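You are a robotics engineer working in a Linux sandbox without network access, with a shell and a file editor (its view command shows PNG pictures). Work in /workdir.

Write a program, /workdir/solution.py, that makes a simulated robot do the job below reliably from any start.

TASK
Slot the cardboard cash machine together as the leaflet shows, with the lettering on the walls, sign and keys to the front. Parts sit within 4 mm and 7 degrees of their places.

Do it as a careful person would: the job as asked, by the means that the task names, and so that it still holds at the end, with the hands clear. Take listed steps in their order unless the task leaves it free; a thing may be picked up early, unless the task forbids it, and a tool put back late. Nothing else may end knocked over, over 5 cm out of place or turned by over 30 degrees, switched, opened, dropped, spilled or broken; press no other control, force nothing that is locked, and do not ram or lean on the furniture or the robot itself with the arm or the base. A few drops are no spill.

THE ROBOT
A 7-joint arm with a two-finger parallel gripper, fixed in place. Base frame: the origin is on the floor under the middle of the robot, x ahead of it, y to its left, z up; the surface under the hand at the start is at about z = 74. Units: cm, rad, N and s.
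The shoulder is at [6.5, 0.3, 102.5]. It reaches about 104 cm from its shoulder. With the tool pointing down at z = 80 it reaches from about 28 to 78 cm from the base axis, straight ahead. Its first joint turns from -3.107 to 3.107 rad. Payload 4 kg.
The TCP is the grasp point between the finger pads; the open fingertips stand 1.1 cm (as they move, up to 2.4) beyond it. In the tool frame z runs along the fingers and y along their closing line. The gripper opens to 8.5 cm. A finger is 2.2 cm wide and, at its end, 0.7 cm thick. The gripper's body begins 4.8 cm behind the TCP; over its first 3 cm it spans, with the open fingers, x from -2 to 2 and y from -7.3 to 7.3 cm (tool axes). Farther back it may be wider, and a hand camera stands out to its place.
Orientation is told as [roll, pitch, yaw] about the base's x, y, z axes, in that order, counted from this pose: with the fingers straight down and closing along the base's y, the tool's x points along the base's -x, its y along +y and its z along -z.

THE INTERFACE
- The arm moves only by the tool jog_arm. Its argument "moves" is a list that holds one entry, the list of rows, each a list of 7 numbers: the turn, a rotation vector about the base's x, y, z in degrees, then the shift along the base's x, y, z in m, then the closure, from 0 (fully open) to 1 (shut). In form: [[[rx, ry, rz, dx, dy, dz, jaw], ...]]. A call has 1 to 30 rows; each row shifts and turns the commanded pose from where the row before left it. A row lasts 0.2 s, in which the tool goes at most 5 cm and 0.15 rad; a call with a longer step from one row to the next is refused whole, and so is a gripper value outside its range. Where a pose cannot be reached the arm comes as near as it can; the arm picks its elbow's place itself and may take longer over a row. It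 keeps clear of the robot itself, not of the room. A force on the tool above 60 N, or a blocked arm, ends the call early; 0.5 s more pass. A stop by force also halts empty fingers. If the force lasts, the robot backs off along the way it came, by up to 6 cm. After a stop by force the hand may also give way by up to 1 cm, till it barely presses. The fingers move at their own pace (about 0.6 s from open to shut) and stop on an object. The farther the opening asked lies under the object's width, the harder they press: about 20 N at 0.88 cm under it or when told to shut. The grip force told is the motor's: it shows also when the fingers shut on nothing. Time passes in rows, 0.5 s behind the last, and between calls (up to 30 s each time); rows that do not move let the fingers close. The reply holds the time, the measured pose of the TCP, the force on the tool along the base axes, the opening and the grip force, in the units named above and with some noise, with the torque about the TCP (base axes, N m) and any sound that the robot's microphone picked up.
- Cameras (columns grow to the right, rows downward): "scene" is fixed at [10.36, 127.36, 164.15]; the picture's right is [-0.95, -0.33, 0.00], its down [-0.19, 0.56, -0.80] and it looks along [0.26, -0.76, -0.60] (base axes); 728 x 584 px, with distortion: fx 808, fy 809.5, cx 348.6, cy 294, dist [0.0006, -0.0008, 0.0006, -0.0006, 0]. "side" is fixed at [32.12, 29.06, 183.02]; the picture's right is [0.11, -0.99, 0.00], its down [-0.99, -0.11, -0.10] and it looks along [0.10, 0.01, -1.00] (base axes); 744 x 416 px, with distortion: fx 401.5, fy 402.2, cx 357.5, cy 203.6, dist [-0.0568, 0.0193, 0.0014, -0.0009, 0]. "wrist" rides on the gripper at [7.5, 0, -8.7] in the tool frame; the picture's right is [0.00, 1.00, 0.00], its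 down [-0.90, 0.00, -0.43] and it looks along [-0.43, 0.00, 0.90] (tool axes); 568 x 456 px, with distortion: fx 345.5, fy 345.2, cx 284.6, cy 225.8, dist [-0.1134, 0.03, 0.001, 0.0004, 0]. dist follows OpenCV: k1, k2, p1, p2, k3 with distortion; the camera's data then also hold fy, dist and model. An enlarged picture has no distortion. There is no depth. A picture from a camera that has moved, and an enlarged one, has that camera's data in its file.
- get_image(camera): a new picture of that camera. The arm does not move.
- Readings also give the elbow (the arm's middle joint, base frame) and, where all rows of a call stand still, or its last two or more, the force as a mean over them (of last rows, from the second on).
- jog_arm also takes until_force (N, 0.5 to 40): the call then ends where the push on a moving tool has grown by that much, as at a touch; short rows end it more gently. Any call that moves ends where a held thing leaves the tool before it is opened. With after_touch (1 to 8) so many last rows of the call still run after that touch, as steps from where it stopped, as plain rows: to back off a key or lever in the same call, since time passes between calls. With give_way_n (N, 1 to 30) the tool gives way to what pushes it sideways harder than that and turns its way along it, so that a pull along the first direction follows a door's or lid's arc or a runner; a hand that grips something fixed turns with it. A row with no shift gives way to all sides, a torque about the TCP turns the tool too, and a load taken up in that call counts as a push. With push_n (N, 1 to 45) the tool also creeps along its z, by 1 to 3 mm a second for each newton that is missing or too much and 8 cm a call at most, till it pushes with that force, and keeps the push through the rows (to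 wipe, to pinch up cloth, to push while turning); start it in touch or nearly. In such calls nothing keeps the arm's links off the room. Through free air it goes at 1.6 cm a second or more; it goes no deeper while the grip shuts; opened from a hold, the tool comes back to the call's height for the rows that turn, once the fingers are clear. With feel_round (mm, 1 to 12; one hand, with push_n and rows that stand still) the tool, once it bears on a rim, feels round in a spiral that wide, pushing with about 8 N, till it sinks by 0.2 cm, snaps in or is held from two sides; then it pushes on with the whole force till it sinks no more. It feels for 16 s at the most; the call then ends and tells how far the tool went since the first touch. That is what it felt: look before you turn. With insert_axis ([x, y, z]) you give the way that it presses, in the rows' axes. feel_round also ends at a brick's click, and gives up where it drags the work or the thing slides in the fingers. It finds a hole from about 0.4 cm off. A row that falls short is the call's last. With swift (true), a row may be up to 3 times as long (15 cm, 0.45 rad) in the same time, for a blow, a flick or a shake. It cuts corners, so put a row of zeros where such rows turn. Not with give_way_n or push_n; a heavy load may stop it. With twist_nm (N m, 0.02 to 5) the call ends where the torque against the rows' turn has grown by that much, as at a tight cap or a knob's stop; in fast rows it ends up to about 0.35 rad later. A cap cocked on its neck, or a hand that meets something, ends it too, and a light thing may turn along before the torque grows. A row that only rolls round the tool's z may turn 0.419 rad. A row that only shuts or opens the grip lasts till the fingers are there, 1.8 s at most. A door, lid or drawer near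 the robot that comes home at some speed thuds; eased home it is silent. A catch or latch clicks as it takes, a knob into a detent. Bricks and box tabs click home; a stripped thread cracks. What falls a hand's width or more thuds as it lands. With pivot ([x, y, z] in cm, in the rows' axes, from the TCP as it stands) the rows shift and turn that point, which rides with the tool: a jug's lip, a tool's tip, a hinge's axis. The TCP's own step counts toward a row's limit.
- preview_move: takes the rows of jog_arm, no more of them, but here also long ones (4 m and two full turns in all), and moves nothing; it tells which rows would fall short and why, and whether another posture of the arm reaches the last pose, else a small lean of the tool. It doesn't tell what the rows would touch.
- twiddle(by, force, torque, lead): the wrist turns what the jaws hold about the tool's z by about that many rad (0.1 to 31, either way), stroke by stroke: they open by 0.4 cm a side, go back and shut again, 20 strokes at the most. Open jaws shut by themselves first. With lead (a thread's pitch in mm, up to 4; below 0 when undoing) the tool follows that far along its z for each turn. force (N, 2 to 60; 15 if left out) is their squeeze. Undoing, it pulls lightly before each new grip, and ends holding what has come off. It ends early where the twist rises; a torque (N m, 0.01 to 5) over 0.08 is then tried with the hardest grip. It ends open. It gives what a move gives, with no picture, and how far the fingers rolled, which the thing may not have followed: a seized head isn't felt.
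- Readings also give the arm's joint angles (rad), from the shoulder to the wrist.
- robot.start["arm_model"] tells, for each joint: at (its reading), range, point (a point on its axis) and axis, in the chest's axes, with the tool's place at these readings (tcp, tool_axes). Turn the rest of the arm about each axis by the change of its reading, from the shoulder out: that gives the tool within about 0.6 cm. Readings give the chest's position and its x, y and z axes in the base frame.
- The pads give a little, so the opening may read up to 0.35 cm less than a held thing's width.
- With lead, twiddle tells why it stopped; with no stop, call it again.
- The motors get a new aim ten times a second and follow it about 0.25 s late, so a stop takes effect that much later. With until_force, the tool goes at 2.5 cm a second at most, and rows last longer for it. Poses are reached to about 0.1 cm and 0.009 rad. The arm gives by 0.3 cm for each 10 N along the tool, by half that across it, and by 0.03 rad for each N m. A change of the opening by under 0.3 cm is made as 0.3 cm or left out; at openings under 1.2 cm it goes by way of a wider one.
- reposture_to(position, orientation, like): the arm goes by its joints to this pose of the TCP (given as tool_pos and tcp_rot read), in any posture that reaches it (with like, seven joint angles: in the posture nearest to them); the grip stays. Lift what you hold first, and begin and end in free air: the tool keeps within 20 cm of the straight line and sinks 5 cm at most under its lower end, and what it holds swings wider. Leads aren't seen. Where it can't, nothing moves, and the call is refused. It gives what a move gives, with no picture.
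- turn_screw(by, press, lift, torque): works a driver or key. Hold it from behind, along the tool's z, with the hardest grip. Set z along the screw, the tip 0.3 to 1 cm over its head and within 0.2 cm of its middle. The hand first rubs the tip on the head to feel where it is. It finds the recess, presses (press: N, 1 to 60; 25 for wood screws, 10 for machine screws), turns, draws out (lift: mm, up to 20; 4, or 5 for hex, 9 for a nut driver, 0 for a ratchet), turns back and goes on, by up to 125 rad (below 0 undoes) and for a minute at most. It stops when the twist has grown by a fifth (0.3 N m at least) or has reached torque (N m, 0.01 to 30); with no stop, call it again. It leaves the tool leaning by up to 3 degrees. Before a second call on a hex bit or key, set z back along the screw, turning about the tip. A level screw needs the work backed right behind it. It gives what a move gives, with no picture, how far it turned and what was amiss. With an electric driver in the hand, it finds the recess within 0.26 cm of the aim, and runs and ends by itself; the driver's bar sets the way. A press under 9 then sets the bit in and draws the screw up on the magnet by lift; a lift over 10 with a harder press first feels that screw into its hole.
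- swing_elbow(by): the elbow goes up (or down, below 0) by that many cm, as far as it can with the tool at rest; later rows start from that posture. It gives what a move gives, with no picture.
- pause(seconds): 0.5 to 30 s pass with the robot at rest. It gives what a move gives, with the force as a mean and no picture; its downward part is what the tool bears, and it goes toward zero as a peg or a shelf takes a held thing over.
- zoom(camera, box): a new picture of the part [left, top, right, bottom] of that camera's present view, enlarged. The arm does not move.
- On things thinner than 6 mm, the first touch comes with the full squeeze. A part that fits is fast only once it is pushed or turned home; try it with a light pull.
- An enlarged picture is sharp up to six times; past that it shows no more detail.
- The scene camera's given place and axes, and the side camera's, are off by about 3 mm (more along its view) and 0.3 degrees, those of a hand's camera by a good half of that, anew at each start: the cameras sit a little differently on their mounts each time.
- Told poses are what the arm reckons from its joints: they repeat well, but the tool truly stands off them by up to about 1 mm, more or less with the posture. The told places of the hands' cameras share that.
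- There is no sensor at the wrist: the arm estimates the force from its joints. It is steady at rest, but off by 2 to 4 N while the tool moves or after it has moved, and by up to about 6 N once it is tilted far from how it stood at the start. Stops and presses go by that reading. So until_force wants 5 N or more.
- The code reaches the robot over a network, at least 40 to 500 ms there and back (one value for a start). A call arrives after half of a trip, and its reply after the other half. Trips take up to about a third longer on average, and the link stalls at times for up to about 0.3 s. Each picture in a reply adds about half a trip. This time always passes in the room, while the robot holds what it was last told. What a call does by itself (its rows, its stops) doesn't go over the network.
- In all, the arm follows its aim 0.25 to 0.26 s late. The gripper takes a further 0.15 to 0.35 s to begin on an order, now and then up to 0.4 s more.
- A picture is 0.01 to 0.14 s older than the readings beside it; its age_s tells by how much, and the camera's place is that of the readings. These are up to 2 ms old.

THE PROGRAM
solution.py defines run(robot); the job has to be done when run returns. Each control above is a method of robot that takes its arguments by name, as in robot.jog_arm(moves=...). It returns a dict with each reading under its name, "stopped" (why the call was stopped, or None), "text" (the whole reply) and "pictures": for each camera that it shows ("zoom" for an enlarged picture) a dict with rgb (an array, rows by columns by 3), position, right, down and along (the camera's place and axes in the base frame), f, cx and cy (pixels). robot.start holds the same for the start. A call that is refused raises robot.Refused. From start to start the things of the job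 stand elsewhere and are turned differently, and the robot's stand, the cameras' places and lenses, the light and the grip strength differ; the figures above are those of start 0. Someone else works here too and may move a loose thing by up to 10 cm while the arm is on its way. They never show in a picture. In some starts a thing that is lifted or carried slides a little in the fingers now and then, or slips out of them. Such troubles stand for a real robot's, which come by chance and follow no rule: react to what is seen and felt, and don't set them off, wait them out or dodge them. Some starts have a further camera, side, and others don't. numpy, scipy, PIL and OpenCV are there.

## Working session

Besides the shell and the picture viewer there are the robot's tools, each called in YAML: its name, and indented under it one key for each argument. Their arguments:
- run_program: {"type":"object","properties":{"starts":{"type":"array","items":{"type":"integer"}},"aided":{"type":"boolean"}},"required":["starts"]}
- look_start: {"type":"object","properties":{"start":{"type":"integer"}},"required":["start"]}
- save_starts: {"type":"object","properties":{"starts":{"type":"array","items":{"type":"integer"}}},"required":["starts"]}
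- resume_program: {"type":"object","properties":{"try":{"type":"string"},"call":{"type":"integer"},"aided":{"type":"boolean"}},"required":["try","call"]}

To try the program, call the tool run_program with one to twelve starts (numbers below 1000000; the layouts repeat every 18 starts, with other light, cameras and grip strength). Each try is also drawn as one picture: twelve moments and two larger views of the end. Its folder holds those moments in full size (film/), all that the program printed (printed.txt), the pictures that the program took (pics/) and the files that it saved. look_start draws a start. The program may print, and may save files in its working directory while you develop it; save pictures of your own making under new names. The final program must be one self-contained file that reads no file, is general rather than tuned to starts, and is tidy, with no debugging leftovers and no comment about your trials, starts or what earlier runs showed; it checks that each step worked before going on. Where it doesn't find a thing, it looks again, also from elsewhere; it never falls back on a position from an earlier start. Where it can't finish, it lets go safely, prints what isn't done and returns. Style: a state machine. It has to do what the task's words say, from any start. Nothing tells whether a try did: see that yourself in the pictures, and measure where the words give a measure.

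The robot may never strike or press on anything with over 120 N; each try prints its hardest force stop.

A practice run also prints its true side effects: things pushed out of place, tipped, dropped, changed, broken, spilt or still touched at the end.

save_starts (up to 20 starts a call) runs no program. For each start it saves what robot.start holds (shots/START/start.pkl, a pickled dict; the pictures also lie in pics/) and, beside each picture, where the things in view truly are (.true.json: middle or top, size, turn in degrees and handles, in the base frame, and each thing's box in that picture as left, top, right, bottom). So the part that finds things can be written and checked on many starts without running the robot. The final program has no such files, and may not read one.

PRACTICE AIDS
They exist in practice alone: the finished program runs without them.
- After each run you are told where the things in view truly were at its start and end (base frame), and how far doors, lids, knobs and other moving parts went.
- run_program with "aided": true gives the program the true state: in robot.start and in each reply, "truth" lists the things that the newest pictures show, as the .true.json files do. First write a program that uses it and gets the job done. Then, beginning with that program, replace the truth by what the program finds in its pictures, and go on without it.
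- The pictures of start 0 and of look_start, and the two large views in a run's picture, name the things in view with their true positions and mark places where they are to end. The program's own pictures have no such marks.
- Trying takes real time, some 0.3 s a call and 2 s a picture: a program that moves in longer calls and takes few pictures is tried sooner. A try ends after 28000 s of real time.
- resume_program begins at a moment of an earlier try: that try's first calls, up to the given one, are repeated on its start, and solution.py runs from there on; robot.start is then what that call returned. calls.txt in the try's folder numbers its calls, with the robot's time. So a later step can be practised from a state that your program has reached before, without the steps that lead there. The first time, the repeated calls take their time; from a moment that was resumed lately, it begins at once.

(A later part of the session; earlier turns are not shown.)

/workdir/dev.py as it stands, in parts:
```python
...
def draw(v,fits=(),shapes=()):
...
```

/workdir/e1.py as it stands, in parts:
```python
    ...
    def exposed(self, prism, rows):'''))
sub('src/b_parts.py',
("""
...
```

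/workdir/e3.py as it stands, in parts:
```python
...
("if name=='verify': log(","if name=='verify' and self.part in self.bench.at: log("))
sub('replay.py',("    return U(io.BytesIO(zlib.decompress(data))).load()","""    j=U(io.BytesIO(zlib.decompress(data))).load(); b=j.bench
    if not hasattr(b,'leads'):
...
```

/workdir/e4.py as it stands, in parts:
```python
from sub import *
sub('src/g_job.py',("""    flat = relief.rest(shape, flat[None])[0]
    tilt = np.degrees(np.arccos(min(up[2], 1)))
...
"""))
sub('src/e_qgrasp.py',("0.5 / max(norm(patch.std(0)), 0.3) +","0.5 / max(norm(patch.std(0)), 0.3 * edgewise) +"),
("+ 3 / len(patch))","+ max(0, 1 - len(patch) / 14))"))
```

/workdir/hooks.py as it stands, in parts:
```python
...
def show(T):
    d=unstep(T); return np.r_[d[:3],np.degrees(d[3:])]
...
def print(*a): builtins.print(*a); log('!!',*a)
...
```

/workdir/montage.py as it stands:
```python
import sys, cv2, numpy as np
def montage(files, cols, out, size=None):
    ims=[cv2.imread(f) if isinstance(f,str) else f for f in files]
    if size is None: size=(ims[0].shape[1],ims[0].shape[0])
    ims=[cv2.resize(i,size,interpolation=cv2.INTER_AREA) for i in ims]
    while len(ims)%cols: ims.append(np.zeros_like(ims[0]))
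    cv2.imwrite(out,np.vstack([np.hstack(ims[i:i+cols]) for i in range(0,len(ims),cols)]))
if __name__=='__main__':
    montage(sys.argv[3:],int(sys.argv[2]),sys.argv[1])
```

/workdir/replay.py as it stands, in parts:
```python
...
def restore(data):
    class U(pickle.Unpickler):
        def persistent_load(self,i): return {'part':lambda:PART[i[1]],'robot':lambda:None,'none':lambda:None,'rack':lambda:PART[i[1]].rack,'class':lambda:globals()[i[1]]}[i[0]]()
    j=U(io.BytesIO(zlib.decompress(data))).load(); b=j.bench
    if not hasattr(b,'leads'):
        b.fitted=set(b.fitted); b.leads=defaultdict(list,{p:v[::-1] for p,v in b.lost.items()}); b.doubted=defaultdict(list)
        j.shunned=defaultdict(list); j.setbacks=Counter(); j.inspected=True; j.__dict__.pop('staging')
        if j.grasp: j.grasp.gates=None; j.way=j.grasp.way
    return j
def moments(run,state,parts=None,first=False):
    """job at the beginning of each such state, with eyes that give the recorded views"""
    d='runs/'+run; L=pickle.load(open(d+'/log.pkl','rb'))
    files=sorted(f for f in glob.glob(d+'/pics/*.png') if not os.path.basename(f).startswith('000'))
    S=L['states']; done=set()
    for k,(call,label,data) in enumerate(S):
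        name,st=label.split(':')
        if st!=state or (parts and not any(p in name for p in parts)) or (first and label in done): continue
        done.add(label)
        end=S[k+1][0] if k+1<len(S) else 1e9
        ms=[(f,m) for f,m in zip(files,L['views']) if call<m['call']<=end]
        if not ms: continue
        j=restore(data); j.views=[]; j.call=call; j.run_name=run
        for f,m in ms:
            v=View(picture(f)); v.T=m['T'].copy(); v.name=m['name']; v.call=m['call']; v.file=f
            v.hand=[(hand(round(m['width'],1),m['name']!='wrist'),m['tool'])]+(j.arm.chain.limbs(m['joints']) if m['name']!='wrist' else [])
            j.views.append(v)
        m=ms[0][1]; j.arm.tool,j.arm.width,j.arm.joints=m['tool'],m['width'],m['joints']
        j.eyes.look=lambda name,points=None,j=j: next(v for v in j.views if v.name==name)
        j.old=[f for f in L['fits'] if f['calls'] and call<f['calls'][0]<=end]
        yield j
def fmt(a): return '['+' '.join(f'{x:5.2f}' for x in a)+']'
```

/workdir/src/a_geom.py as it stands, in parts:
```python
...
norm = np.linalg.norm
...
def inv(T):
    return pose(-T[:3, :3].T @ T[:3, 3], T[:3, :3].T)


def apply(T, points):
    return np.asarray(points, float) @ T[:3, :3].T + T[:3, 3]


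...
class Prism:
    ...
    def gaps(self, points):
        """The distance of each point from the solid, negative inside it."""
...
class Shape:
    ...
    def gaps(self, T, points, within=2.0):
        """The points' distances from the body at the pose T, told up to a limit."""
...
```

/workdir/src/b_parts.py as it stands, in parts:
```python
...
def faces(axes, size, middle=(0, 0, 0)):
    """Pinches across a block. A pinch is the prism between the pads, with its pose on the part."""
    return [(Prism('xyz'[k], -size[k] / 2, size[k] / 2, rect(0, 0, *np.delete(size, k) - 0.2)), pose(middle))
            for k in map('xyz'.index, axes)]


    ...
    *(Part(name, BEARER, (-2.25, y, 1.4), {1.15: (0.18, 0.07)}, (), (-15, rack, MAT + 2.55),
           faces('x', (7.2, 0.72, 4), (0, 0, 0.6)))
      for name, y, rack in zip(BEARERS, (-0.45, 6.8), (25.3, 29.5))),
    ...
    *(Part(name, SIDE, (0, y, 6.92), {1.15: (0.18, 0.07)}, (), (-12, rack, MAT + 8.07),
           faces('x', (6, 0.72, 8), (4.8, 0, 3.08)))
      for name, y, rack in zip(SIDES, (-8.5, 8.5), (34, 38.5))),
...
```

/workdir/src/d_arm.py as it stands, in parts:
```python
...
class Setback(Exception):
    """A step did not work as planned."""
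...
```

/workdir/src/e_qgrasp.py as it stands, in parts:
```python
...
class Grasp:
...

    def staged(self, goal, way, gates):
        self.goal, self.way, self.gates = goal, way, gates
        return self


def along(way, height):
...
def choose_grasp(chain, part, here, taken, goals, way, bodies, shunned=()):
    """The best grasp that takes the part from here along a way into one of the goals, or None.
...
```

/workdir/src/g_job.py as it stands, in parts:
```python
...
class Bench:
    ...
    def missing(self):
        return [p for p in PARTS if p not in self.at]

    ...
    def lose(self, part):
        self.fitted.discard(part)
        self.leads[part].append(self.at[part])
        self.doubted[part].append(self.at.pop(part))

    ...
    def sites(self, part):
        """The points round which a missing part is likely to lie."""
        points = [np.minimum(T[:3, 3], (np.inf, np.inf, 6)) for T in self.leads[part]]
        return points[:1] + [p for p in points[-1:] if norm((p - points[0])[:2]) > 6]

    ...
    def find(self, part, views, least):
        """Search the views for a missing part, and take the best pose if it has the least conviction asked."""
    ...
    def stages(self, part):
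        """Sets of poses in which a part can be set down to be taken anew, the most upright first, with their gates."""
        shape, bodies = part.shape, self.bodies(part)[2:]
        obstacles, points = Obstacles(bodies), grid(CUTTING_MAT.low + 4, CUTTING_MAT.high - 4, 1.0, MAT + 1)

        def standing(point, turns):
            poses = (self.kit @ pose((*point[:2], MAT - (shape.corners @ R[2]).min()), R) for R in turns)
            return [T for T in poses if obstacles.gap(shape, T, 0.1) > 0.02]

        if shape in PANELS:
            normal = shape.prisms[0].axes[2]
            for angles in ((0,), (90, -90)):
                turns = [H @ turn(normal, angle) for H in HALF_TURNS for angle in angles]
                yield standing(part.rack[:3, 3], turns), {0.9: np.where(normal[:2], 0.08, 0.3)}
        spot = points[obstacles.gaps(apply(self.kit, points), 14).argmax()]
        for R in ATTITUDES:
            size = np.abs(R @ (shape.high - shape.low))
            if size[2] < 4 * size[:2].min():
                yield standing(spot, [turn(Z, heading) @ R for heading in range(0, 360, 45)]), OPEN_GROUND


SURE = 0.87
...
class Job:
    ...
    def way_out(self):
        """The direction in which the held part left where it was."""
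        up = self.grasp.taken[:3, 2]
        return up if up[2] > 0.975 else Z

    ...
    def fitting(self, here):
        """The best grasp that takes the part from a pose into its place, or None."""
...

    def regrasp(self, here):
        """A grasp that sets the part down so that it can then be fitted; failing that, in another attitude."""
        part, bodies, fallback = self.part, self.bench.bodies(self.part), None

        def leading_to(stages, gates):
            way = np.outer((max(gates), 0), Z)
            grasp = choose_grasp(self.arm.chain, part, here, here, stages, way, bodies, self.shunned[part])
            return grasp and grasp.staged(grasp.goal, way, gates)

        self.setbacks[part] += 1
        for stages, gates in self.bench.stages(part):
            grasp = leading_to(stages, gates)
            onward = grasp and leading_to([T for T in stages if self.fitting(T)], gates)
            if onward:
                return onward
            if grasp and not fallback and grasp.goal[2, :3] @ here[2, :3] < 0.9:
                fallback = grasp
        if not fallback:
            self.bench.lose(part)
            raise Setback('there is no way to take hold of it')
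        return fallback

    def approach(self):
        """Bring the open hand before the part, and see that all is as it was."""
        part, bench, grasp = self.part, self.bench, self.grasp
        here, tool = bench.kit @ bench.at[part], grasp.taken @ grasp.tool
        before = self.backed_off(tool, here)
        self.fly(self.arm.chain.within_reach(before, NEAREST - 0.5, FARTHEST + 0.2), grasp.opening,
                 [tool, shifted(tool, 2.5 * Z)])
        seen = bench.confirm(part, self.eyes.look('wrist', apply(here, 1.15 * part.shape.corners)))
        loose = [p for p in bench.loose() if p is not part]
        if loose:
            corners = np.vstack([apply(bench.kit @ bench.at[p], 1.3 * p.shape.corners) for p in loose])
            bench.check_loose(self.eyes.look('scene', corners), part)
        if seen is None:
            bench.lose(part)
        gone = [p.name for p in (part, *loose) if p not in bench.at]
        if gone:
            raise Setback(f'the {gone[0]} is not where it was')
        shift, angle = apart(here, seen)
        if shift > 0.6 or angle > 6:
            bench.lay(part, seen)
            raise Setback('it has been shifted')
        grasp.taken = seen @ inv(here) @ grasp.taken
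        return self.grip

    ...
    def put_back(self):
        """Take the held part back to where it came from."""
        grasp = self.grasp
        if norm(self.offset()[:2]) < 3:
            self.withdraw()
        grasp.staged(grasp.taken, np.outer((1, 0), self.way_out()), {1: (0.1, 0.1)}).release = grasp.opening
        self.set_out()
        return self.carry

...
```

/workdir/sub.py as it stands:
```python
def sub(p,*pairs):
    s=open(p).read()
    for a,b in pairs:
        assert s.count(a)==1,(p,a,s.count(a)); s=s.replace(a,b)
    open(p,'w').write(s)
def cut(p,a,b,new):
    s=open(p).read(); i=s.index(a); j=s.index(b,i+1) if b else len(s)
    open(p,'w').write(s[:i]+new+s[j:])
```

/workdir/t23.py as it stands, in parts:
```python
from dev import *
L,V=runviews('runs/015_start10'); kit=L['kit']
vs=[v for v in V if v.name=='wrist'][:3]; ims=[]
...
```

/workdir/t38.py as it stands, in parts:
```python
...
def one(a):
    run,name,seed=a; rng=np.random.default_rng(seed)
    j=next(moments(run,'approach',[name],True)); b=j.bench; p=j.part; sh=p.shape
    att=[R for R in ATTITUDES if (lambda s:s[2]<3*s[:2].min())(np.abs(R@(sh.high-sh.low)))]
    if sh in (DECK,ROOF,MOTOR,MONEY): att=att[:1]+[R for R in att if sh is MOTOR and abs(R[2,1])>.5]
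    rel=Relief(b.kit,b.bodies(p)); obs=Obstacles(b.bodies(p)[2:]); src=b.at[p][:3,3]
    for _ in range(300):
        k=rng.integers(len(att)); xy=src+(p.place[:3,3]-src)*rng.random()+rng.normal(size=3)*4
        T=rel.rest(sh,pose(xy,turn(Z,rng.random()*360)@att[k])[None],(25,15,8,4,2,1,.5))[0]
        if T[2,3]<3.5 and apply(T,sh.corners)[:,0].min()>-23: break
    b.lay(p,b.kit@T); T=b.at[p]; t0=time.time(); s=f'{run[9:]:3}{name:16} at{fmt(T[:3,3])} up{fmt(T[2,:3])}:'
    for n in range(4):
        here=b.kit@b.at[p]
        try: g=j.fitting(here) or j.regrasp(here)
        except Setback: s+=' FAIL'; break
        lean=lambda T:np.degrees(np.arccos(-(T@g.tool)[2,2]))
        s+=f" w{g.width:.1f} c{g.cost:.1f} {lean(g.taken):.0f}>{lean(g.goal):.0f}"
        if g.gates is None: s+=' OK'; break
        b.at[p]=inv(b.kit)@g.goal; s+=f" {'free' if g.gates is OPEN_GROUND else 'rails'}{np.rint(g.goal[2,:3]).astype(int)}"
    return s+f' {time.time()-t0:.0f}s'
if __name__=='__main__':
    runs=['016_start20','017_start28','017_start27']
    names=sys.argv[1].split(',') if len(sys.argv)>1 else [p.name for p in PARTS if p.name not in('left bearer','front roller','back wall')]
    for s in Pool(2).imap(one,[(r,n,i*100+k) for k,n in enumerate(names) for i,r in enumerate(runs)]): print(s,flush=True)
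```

```bash
cd /workdir && cat > e5.py <<'E'
from sub import *
cut('src/g_job.py','    def regrasp(self, here):','    def approach(','''    def regrasp(self, here):
        """A grasp that sets the part down so that it can be fitted from there, at once or by way of another stage."""
        part, bodies, stages = self.part, self.bench.bodies(self.part), list(self.bench.stages(self.part))

        @lru_cache(None)
        def serving(i, moves):
            return [T for T in stages[i][0] if (self.fitting(T) if moves == 1 else leading(T, moves - 1))]

        def leading(T, moves):
            for i, (_, gates) in enumerate(stages):
                way = np.outer((max(gates), 0), Z)
                found = choose_grasp(self.arm.chain, part, T, T, serving(i, moves), way, bodies, self.shunned[part])
                if found:
                    found.gates = gates
                    return found
            return None

        self.setbacks[part] += 1
        grasp = leading(here, 1) or leading(here, 2)
        if grasp is None:
            self.bench.lose(part)
            raise Setback('there is no way to take hold of it')
        return grasp

''')
sub('src/g_job.py',("""        grasp.staged(grasp.taken, np.outer((1, 0), self.way_out()), {1: (0.1, 0.1)}).release = grasp.opening
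""","""        grasp.goal, grasp.way, grasp.gates = grasp.taken, np.outer((1, 0), self.way_out()), {1: (0.1, 0.1)}
        grasp.release = grasp.opening
"""))
sub('src/e_qgrasp.py',('''
    def staged(self, goal, way, gates):
        self.goal, self.way, self.gates = goal, way, gates
        return self
''',''))
sub('src/b_parts.py',("faces('x', (7.2, 0.72, 4), (0, 0, 0.6)))","faces('x', (7.2, 0.72, 4), (0, 0, 0.6)) + faces('z', (3.2, 0.72, 5.15)))"),
("faces('x', (6, 0.72, 8), (4.8, 0, 3.08)))","faces('x', (6, 0.72, 8), (4.8, 0, 3.08)) + faces('z', (2.8, 0.72, 6), (0.3, 0, -3.92)))"))
sub('replay.py',("not any(p in name for p in parts))","not any(p in name if p!='card' else p==name for p in parts))"))
E
python e5.py; OMP_NUM_THREADS=1 timeout 570 python t38.py 'left side wall,right side wall,sign,card,right bearer,left bearer,front wall,screen,key block,battery'
```

```text
20 left side wall   at[-6.16 30.76  0.70] up[ 0.19 -0.97 -0.18]: w6.0 c5.1 12>15 free[ 0 -1  0] w6.0 c5.6 37>52 OK 14s
28 left side wall   at[-1.72 22.78  0.30] up[-0.00 -1.00 -0.00]: w6.0 c4.8 30>60 OK 3s
27 left side wall   at[-6.06 19.70  0.30] up[-0.00  1.00 -0.00]: w6.0 c4.6 30>60 rails[0 0 1] w6.0 c4.7 15>15 OK 2s
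20 right side wall  at[-8.69 18.05  2.41] up[ 0.02 -1.00 -0.01]: w6.0 c3.6 53>37 OK 4s
28 right side wall  at[-5.22 21.75  2.76] up[-0.06  0.96  0.27]: w6.0 c4.9 59>15 OK 0s
27 right side wall  at[-13.91  7.97  1.66] up[-0.38  0.92 -0.05]: w6.0 c5.5 52>45 OK 0s
20 sign             at[-0.96 16.55 -0.60] up[-1.00 -0.00 -0.00]: w4.5 c3.9 38>53 rails[ 0 -1  0] w0.6 c1.0 0>0 rails[ 0 -1  0] w0.6 c1.5 45>45 OK 29s
28 sign             at[-1.30 21.54 -1.50] up[-1.00 -0.00 -0.00]: FAIL 21s
27 sign             at[ 2.59 13.94 -0.35] up[-0.97  0.19 -0.13]: FAIL 26s
20 card             at[-10.75 -28.50  0.15] up[-0.00 -1.00 -0.00]: w5.0 c6.6 52>37 rails[0 0 1] w0.3 c1.1 0>0 OK 2s
28 card             at[-9.99 -31.35  0.15] up[ 0.00 -1.00 -0.00]: w5.0 c6.5 38>53 rails[0 0 1] w0.3 c1.4 0>0 OK 1s
27 card             at[-7.30 -16.89 -0.38] up[ 0.28  0.95  0.15]: w5.0 c4.6 26>60 rails[0 0 1] w0.3 c1.2 0>0 OK 1s
20 right bearer     at[-1.84 14.77  0.84] up[ 0.38 -0.85  0.37]: w0.6 c1.7 61>22 OK 3s
28 right bearer     at[-8.66  7.44  0.30] up[ 0.00 -1.00  0.00]: w7.2 c4.1 0>0 free[ 0 -1  0] w7.2 c7.2 45>45 OK 23s
27 right bearer     at[ 4.33  8.78  0.30] up[ 0.00 -1.00 -0.00]: w7.2 c5.5 53>37 OK 4s
20 left bearer      at[-5.69 12.83  1.87] up[ 0.27 -0.93 -0.26]: w7.2 c6.6 62>45 OK 6s
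28 left bearer      at[ 5.59  6.78  1.85] up[-0.44  0.90  0.01]: w7.2 c7.7 51>45 free[0 1 0] w7.2 c5.2 37>52 rails[0 0 1] w0.6 c1.4 0>0 OK 35s
27 left bearer      at[-4.55 26.51  0.82] up[-0.56 -0.81 -0.15]: w0.6 c4.1 66>60 OK 1s
20 front wall       at[-12.48 -19.60 -0.33] up[-0.98 -0.09 -0.15]: w6.0 c5.0 41>45 rails[ 0 -1  0] w0.6 c1.7 45>45 OK 7s
28 front wall       at[-3.27 -20.41  0.30] up[ 1.00  0.00 -0.00]: w6.0 c3.7 37>53 rails[ 0 -1  0] w0.6 c1.6 45>45 OK 3s
27 front wall       at[-12.82 -4.59  2.38] up[ 0.94  0.35 -0.05]: w6.0 c3.5 32>38 rails[0 1 0] w0.6 c2.0 53>38 OK 3s
20 screen           at[10.35 -30.82 -0.60] up[ 1.00 -0.00  0.00]: w8.0 c6.5 60>30 rails[0 1 0] w0.6 c2.0 45>45 OK 7s
28 screen           at[10.52 -18.72 -0.90] up[ 0.99  0.10  0.09]: w8.0 c4.3 32>53 rails[0 1 0] w0.6 c2.0 60>30 rails[0 0 1] w0.6 c1.2 8>7 OK 6s
27 screen           at[ 8.24 -27.56 -0.60] up[-1.00  0.00  0.00]: w8.0 c5.4 38>53 rails[ 0 -1  0] w0.6 c1.9 53>37 OK 5s
20 key block        at[-11.60 -2.77 -0.31] up[ 0.14 -0.26  0.96]: w5.6 c4.1 16>15 OK 4s
28 key block        at[-13.01 -8.63 -1.20] up[-0.00 -0.00 -1.00]: FAIL 21s
27 key block        at[-13.38  2.21 -1.20] up[ 0.00 -0.00 -1.00]: FAIL 53s
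20 battery          at[ 3.11 -10.25  2.40] up[-0.00 -0.00 -1.00]: w2.6 c2.7 30>60 free[-1  0  0] w2.6 c2.2 30>60 OK 6s
28 battery          at[ 0.61 -14.14 -0.51] up[ 0.97  0.04 -0.22]: w2.6 c1.2 6>7 free[1 0 0] w2.6 c2.0 38>53 OK 14s
27 battery          at[-9.35 -13.29 -0.50] up[ 0.00 -1.00  0.00]: w1.7 c3.2 52>38 OK 2s
```

```bash
cd /workdir && cat > e6.py <<'E'
from sub import *
sub('src/g_job.py',("grasp = leading(here, 1) or leading(here, 2)","grasp = leading(here, 1) or leading(here, 2) or leading(here, 3)"),
("so that it can be fitted from there, at once or by way of another stage.","so that it can be fitted from there, if need be by further stages."))
sub('t38.py',("for n in range(4):","for n in range(5):"),("[(r,n,i*100+k) for k,n in enumerate(names) for i,r in enumerate(runs)]","[(r,n,i*100+k) for k,n in enumerate(names) if n for i,r in enumerate(runs)]"))
E
python e6.py; OMP_NUM_THREADS=1 timeout 570 python t38.py ',,sign,,,,,,key block'
```

```text
20 sign             at[-0.96 16.55 -0.60] up[-1.00 -0.00 -0.00]: w4.5 c3.9 38>53 rails[ 0 -1  0] w0.6 c1.0 0>0 rails[ 0 -1  0] w0.6 c1.5 45>45 OK 24s
28 sign             at[-1.30 21.54 -1.50] up[-1.00 -0.00 -0.00]: FAIL 38s
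27 sign             at[ 2.59 13.94 -0.35] up[-0.97  0.19 -0.13]: FAIL 55s
20 key block        at[-11.60 -2.77 -0.31] up[ 0.14 -0.26  0.96]: w5.6 c4.1 16>15 OK 5s
28 key block        at[-13.01 -8.63 -1.20] up[-0.00 -0.00 -1.00]: FAIL 27s
27 key block        at[-13.38  2.21 -1.20] up[ 0.00 -0.00 -1.00]: FAIL 71s
```

```bash
cd /workdir && cat > t39.py <<'E'
from replay import *
def go(run,name):
    j=next(moments(run,'approach',[name],True)); b=j.bench; p=j.part; st=list(b.stages(p)); bodies=b.bodies(p)
    print(run,name,fmt(show(b.kit)))
    for poses,gates in st:
        print(' ',len(poses),fmt((inv(b.kit)@poses[0])[:3,3]),fmt(poses[0][2,:3]),''.join('F' if j.fitting(T) else '-' for T in poses),end='  ')
        for q,g in st:
            print(''.join('x' if choose_grasp(j.arm.chain,p,T,T,q,np.outer((max(g),0),Z),bodies) else '-' for T in poses[:4]),end=' ')
        print(flush=True)
go('017_start28','sign'); go('017_start28','key block')
E
OMP_NUM_THREADS=1 timeout 570 python t39.py
```

```text
017_start28 sign [64.97 29.09 76.57 -0.01 -0.00  0.08]
  2 [-6.10 19.00  0.47] [ 0.00 -0.00  1.00] F-  xx -- -- -- 
  4 [-6.10 19.00  2.70] [ 0.00  1.00  0.00] ---F  ---- xxxx -x-- --x- 
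  8 [ 7.70 29.10 -1.50] [-1.00 -0.00  0.00] --------  ---- ---x ---x ---- 
  8 [ 7.70 29.10 -1.50] [ 1.00 -0.00 -0.00] --------  ---- ---x ---- ---x 
017_start28 key block [64.97 29.09 76.57 -0.01 -0.00  0.08]
  8 [ 7.70 29.10 -1.20] [ 0.00 -0.00  1.00] FF------  xxxx xx-- ---- ---- 
  8 [ 7.70 29.10  0.40] [-1.00 -0.00  0.00] ----FF--  ---- xx-- ---- xx-- 
  8 [ 7.70 29.10  0.40] [ 1.00 -0.00 -0.00] --------  xx-- ---- xx-- ---- 
  8 [ 7.70 29.10 -1.20] [ 0.00  0.00 -1.00] --------  ---- xx-- ---- xxxx 
```

```bash
cd /workdir && cat > e7.py <<'E'
from sub import *
sub('src/g_job.py',("""        spot = points[obstacles.gaps(apply(self.kit, points), 14).argmax()]
""","""        handy = np.abs(norm((apply(self.kit, points) - self.arm.chain.shoulder)[:, :2], axis=1) - 45)
        spot = points[np.argmax(obstacles.gaps(apply(self.kit, points), 13) - 0.3 * handy)]
"""))
E
python e7.py; OMP_NUM_THREADS=1 timeout 570 python t39.py;  OMP_NUM_THREADS=1 timeout 400 python t38.py ',,sign,,,,,,key block'
```

```text
017_start28 sign [64.97 29.09 76.57 -0.01 -0.00  0.08]
  2 [-6.10 19.00  0.47] [ 0.00 -0.00  1.00] F-  xx -- -- -- 
  4 [-6.10 19.00  2.70] [ 0.00  1.00  0.00] ---F  ---- xxxx -x-- --x- 
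  8 [-16.30 -19.90 -1.50] [-1.00 -0.00  0.00] --------  ---- xxxx --x- ---- 
  8 [-16.30 -19.90 -1.50] [ 1.00 -0.00 -0.00] --------  ---- --xx ---- --xx 
017_start28 key block [64.97 29.09 76.57 -0.01 -0.00  0.08]
  8 [-17.30 -13.90 -1.20] [ 0.00 -0.00  1.00] FFFFFFFF  xxxx xxxx xxxx ---- 
  8 [-17.30 -13.90  0.40] [-1.00 -0.00  0.00] FFFFFFFF  xxxx xxxx ---- xxxx 
  8 [-17.30 -13.90  0.40] [ 1.00 -0.00 -0.00] --------  xxxx ---- xxxx xxxx 
  8 [-17.30 -13.90 -1.20] [ 0.00  0.00 -1.00] --------  ---- xxxx xxxx xxxx 
20 sign             at[-0.96 16.55 -0.60] up[-1.00 -0.00 -0.00]: w4.5 c3.9 38>53 rails[ 0 -1  0] w0.6 c1.0 0>0 rails[ 0 -1  0] w0.6 c1.5 45>45 OK 25s
28 sign             at[-1.30 21.54 -1.50] up[-1.00 -0.00 -0.00]: FAIL 51s
27 sign             at[ 2.59 13.94 -0.35] up[-0.97  0.19 -0.13]: FAIL 59s
20 key block        at[-11.60 -2.77 -0.31] up[ 0.14 -0.26  0.96]: w5.6 c4.1 16>15 OK 4s
28 key block        at[-13.01 -8.63 -1.20] up[-0.00 -0.00 -1.00]: w5.6 c2.8 30>60 free[1 0 0] w5.6 c3.2 60>30 free[0 0 1] w5.6 c2.2 8>8 OK 79s
27 key block        at[-13.38  2.21 -1.20] up[ 0.00 -0.00 -1.00]: w5.6 c4.0 38>52 free[-1  0  0] w5.6 c4.4 30>60 OK 31s
```

```bash
cd /workdir && cat > t40.py <<'E'
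from replay import *
from multiprocessing import Pool
import dev
REC=[]
_c=conviction
def conviction(*a):
    r=_c(*a); REC.append((r,a[1].T)); return r
dev.conviction=conviction
def one(run):
    out=[];done=set()
    for j in moments(run,'scan'):
        b=j.bench
        for p in b.missing():
            if not b.leads[p] or p in done: continue
            done.add(p); t0=time.time(); REC.clear(); V=j.views[:4]; b.find(p,V,SURE)
            out.append(f'{run} {p.name} call {j.call} site {fmt(b.sites(p)[0])} {len(V)} found {fmt(show(b.at[p])) if p in b.at else None} '+' '.join(f'{r:.2f}@{np.round((inv(b.kit)@T)[:3,3],1)}{np.round(T[2,:3],1)}' for r,T in sorted(REC,key=lambda x:-x[0])[:3])+f' {time.time()-t0:.0f}s')
            best=max(REC,key=lambda x:x[0])[1]
            montage([draw(v,shapes=[(p.shape,best)]) for v in V],4,f'v/drop_{run}_{p.name[:4]}.png',(480,385))
    return '\n'.join(out)
if __name__=='__main__':
    for s in Pool(2).imap(one,['015_start1','015_start14','016_start1','016_start14','017_start24','017_start25','017_start31']): print(s,flush=True)
E
OMP_NUM_THREADS=1 timeout 570 python t40.py; python - <<'E'
import cv2,glob,numpy as np
fs=sorted(glob.glob('/workdir/v/drop_*.png')); print(fs)
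ims=[cv2.imread(f) for f in fs]; w=max(i.shape[1] for i in ims)
cv2.imwrite('/workdir/v/o.png',cv2.resize(np.vstack([np.pad(i,((0,0),(0,w-i.shape[1]),(0,0))) for i in ims]),None,fx=.7,fy=.7))
E
```

```text
[]multiprocessing.pool.RemoteTraceback: 
"""
Traceback (most recent call last):
  File "/workdir/t40.py", line 14, in one
    if not b.leads[p] or p in done: continue
           ~~~~~~~^^^
ValueError: The truth value of an array with more than one element is ambiguous. Use a.any() or a.all()
"""

The above exception was the direct cause of the following exception:

Traceback (most recent call last):
  File "/workdir/t40.py", line 21, in <module>
    for s in Pool(2).imap(one,['015_start1','015_start14','016_start1','016_start14','017_start24','017_start25','017_start31']): print(s,flush=True)
             ~~~~~~~~~~~~^^^^^^^^^^^^^^^^^^^^^^^^^^^^^^^^^^^^^^^^^^^^^^^^^^^^^^^^^^^^^^^^^^^^^^^^^^^^^^^^^^^^^^^^^^^^^^^^^^^^^^^
ValueError: The truth value of an array with more than one element is ambiguous. Use a.any() or a.all()
Traceback (most recent call last):
  File "<stdin>", line 3, in <module>
ValueError: max() iterable argument is empty
```

```bash
cd /workdir && sed -i 's/{p:v\[::-1\] for p,v in b.lost.items()}/{p:v[::-1] if isinstance(v,list) else [v] for p,v in b.lost.items()}/' replay.py; OMP_NUM_THREADS=1 timeout 570 python t40.py; python - <<'E'
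import cv2,glob,numpy as np
fs=sorted(glob.glob('/workdir/v/drop_*.png')); print(fs)
ims=[cv2.imread(f) for f in fs]; w=max(i.shape[1] for i in ims)
cv2.imwrite('/workdir/v/o.png',cv2.resize(np.vstack([np.pad(i,((0,0),(0,w-i.shape[1]),(0,0))) for i in ims]),None,fx=.7,fy=.7))
E
```

```text
015_start14 receipt roll call 134 site [-12.53 -7.32 -0.59] 4 found None 0.64@[-17.8   7.1   0.7][-0.5  0.9  0. ] 0.63@[-18.2   7.6  -0. ][ 1.  -0.2 -0.1] 0.63@[-18.1   7.5   0.2][ 0.4  0.9 -0.2] 22s

016_start14 card sleeve call 118 site [-2.43 -6.21  2.26] 4 found [-2.72 -5.18  1.57 125.55  0.52 -0.48] 0.93@[-2.7 -5.2  1.6][-0.   0.8 -0.6] 0.91@[-2.7 -5.2  1.6][0.  0.8 0.6] 0.91@[-2.7 -5.2  1.6][ 0.  -0.8 -0.6] 25s
016_start14 card call 411 site [-15.47 -32.68  4.07] 4 found [-14.95 -32.06  3.20 -0.00 -0.00 -4.95] 0.88@[-14.9 -32.1   3.4][-0.1  0.   1. ] 0.88@[-14.9 -32.1   3.4][-0.1  0.   1. ] 0.88@[-14.9 -32.1   3.4][-0.1  0.   1. ] 29s
017_start24 receipt roll call 73 site [-15.67 -11.38 -0.30] 4 found None 0.83@[-10.1 -15.3  -0.6][-0. -0.  1.] 0.34@[-15.6 -11.6  -0.3][-0. -0.  1.] 0.32@[-10.7 -35.3  -0.5][-0.1  0.3  0.9] 23s
017_start24 card sleeve call 73 site [-15.70 -36.93  0.90] 4 found [-15.66 -36.87  0.90 -0.00 -0.00 -87.06] 0.98@[-15.7 -36.9   0.8][ 0. -0.  1.] 4s
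017_start25 receipt roll call 80 site [ 4.68  2.97  6.00] 4 found None 0.13@[ 2.4 13.3 -0.1][0.3 1.  0.1] 0.13@[-1.1 13.4 -0.4][ 1.  -0.2 -0. ] 0.13@[-1.1 13.4 -0.4][-1.  -0.2  0. ] 25s
017_start31 receipt roll call 85 site [-2.85  6.10  6.00] 4 found [-0.54  1.68  1.21 97.21 -45.82 97.21] 0.89@[-0.5  1.7  1.1][-0.1 -1.   0. ] 0.89@[-0.6  1.7  1.2][ 0.2  1.  -0. ] 0.89@[-0.5  1.7  1.1][-1.   0.1  0. ] 22s
017_start31 key block call 136 site [-18.90 -9.23 -1.20] 4 found [-18.88 -9.27 -1.20 -0.00  0.00 -107.04] 1.12@[-18.9  -9.3  -1.1][ 0. -0.  1.] 8s
017_start31 money call 430 site [-10.83  4.47  6.00] 4 found None 0.57@[-1.8 42.2  1.8][-0.9  0.  -0.4] 0.56@[-1.6 42.1  1.7][0.9 0.1 0.4] 0.56@[-0.9 42.1  1.7][-0.9  0.1 -0.4] 22s
['/workdir/v/drop_015_start14_rece.png', '/workdir/v/drop_016_start14_card.png', '/workdir/v/drop_017_start24_card.png', '/workdir/v/drop_017_start24_rece.png', '/workdir/v/drop_017_start25_rece.png', '/workdir/v/drop_017_start31_key .png', '/workdir/v/drop_017_start31_mone.png', '/workdir/v/drop_017_start31_rece.png']
```

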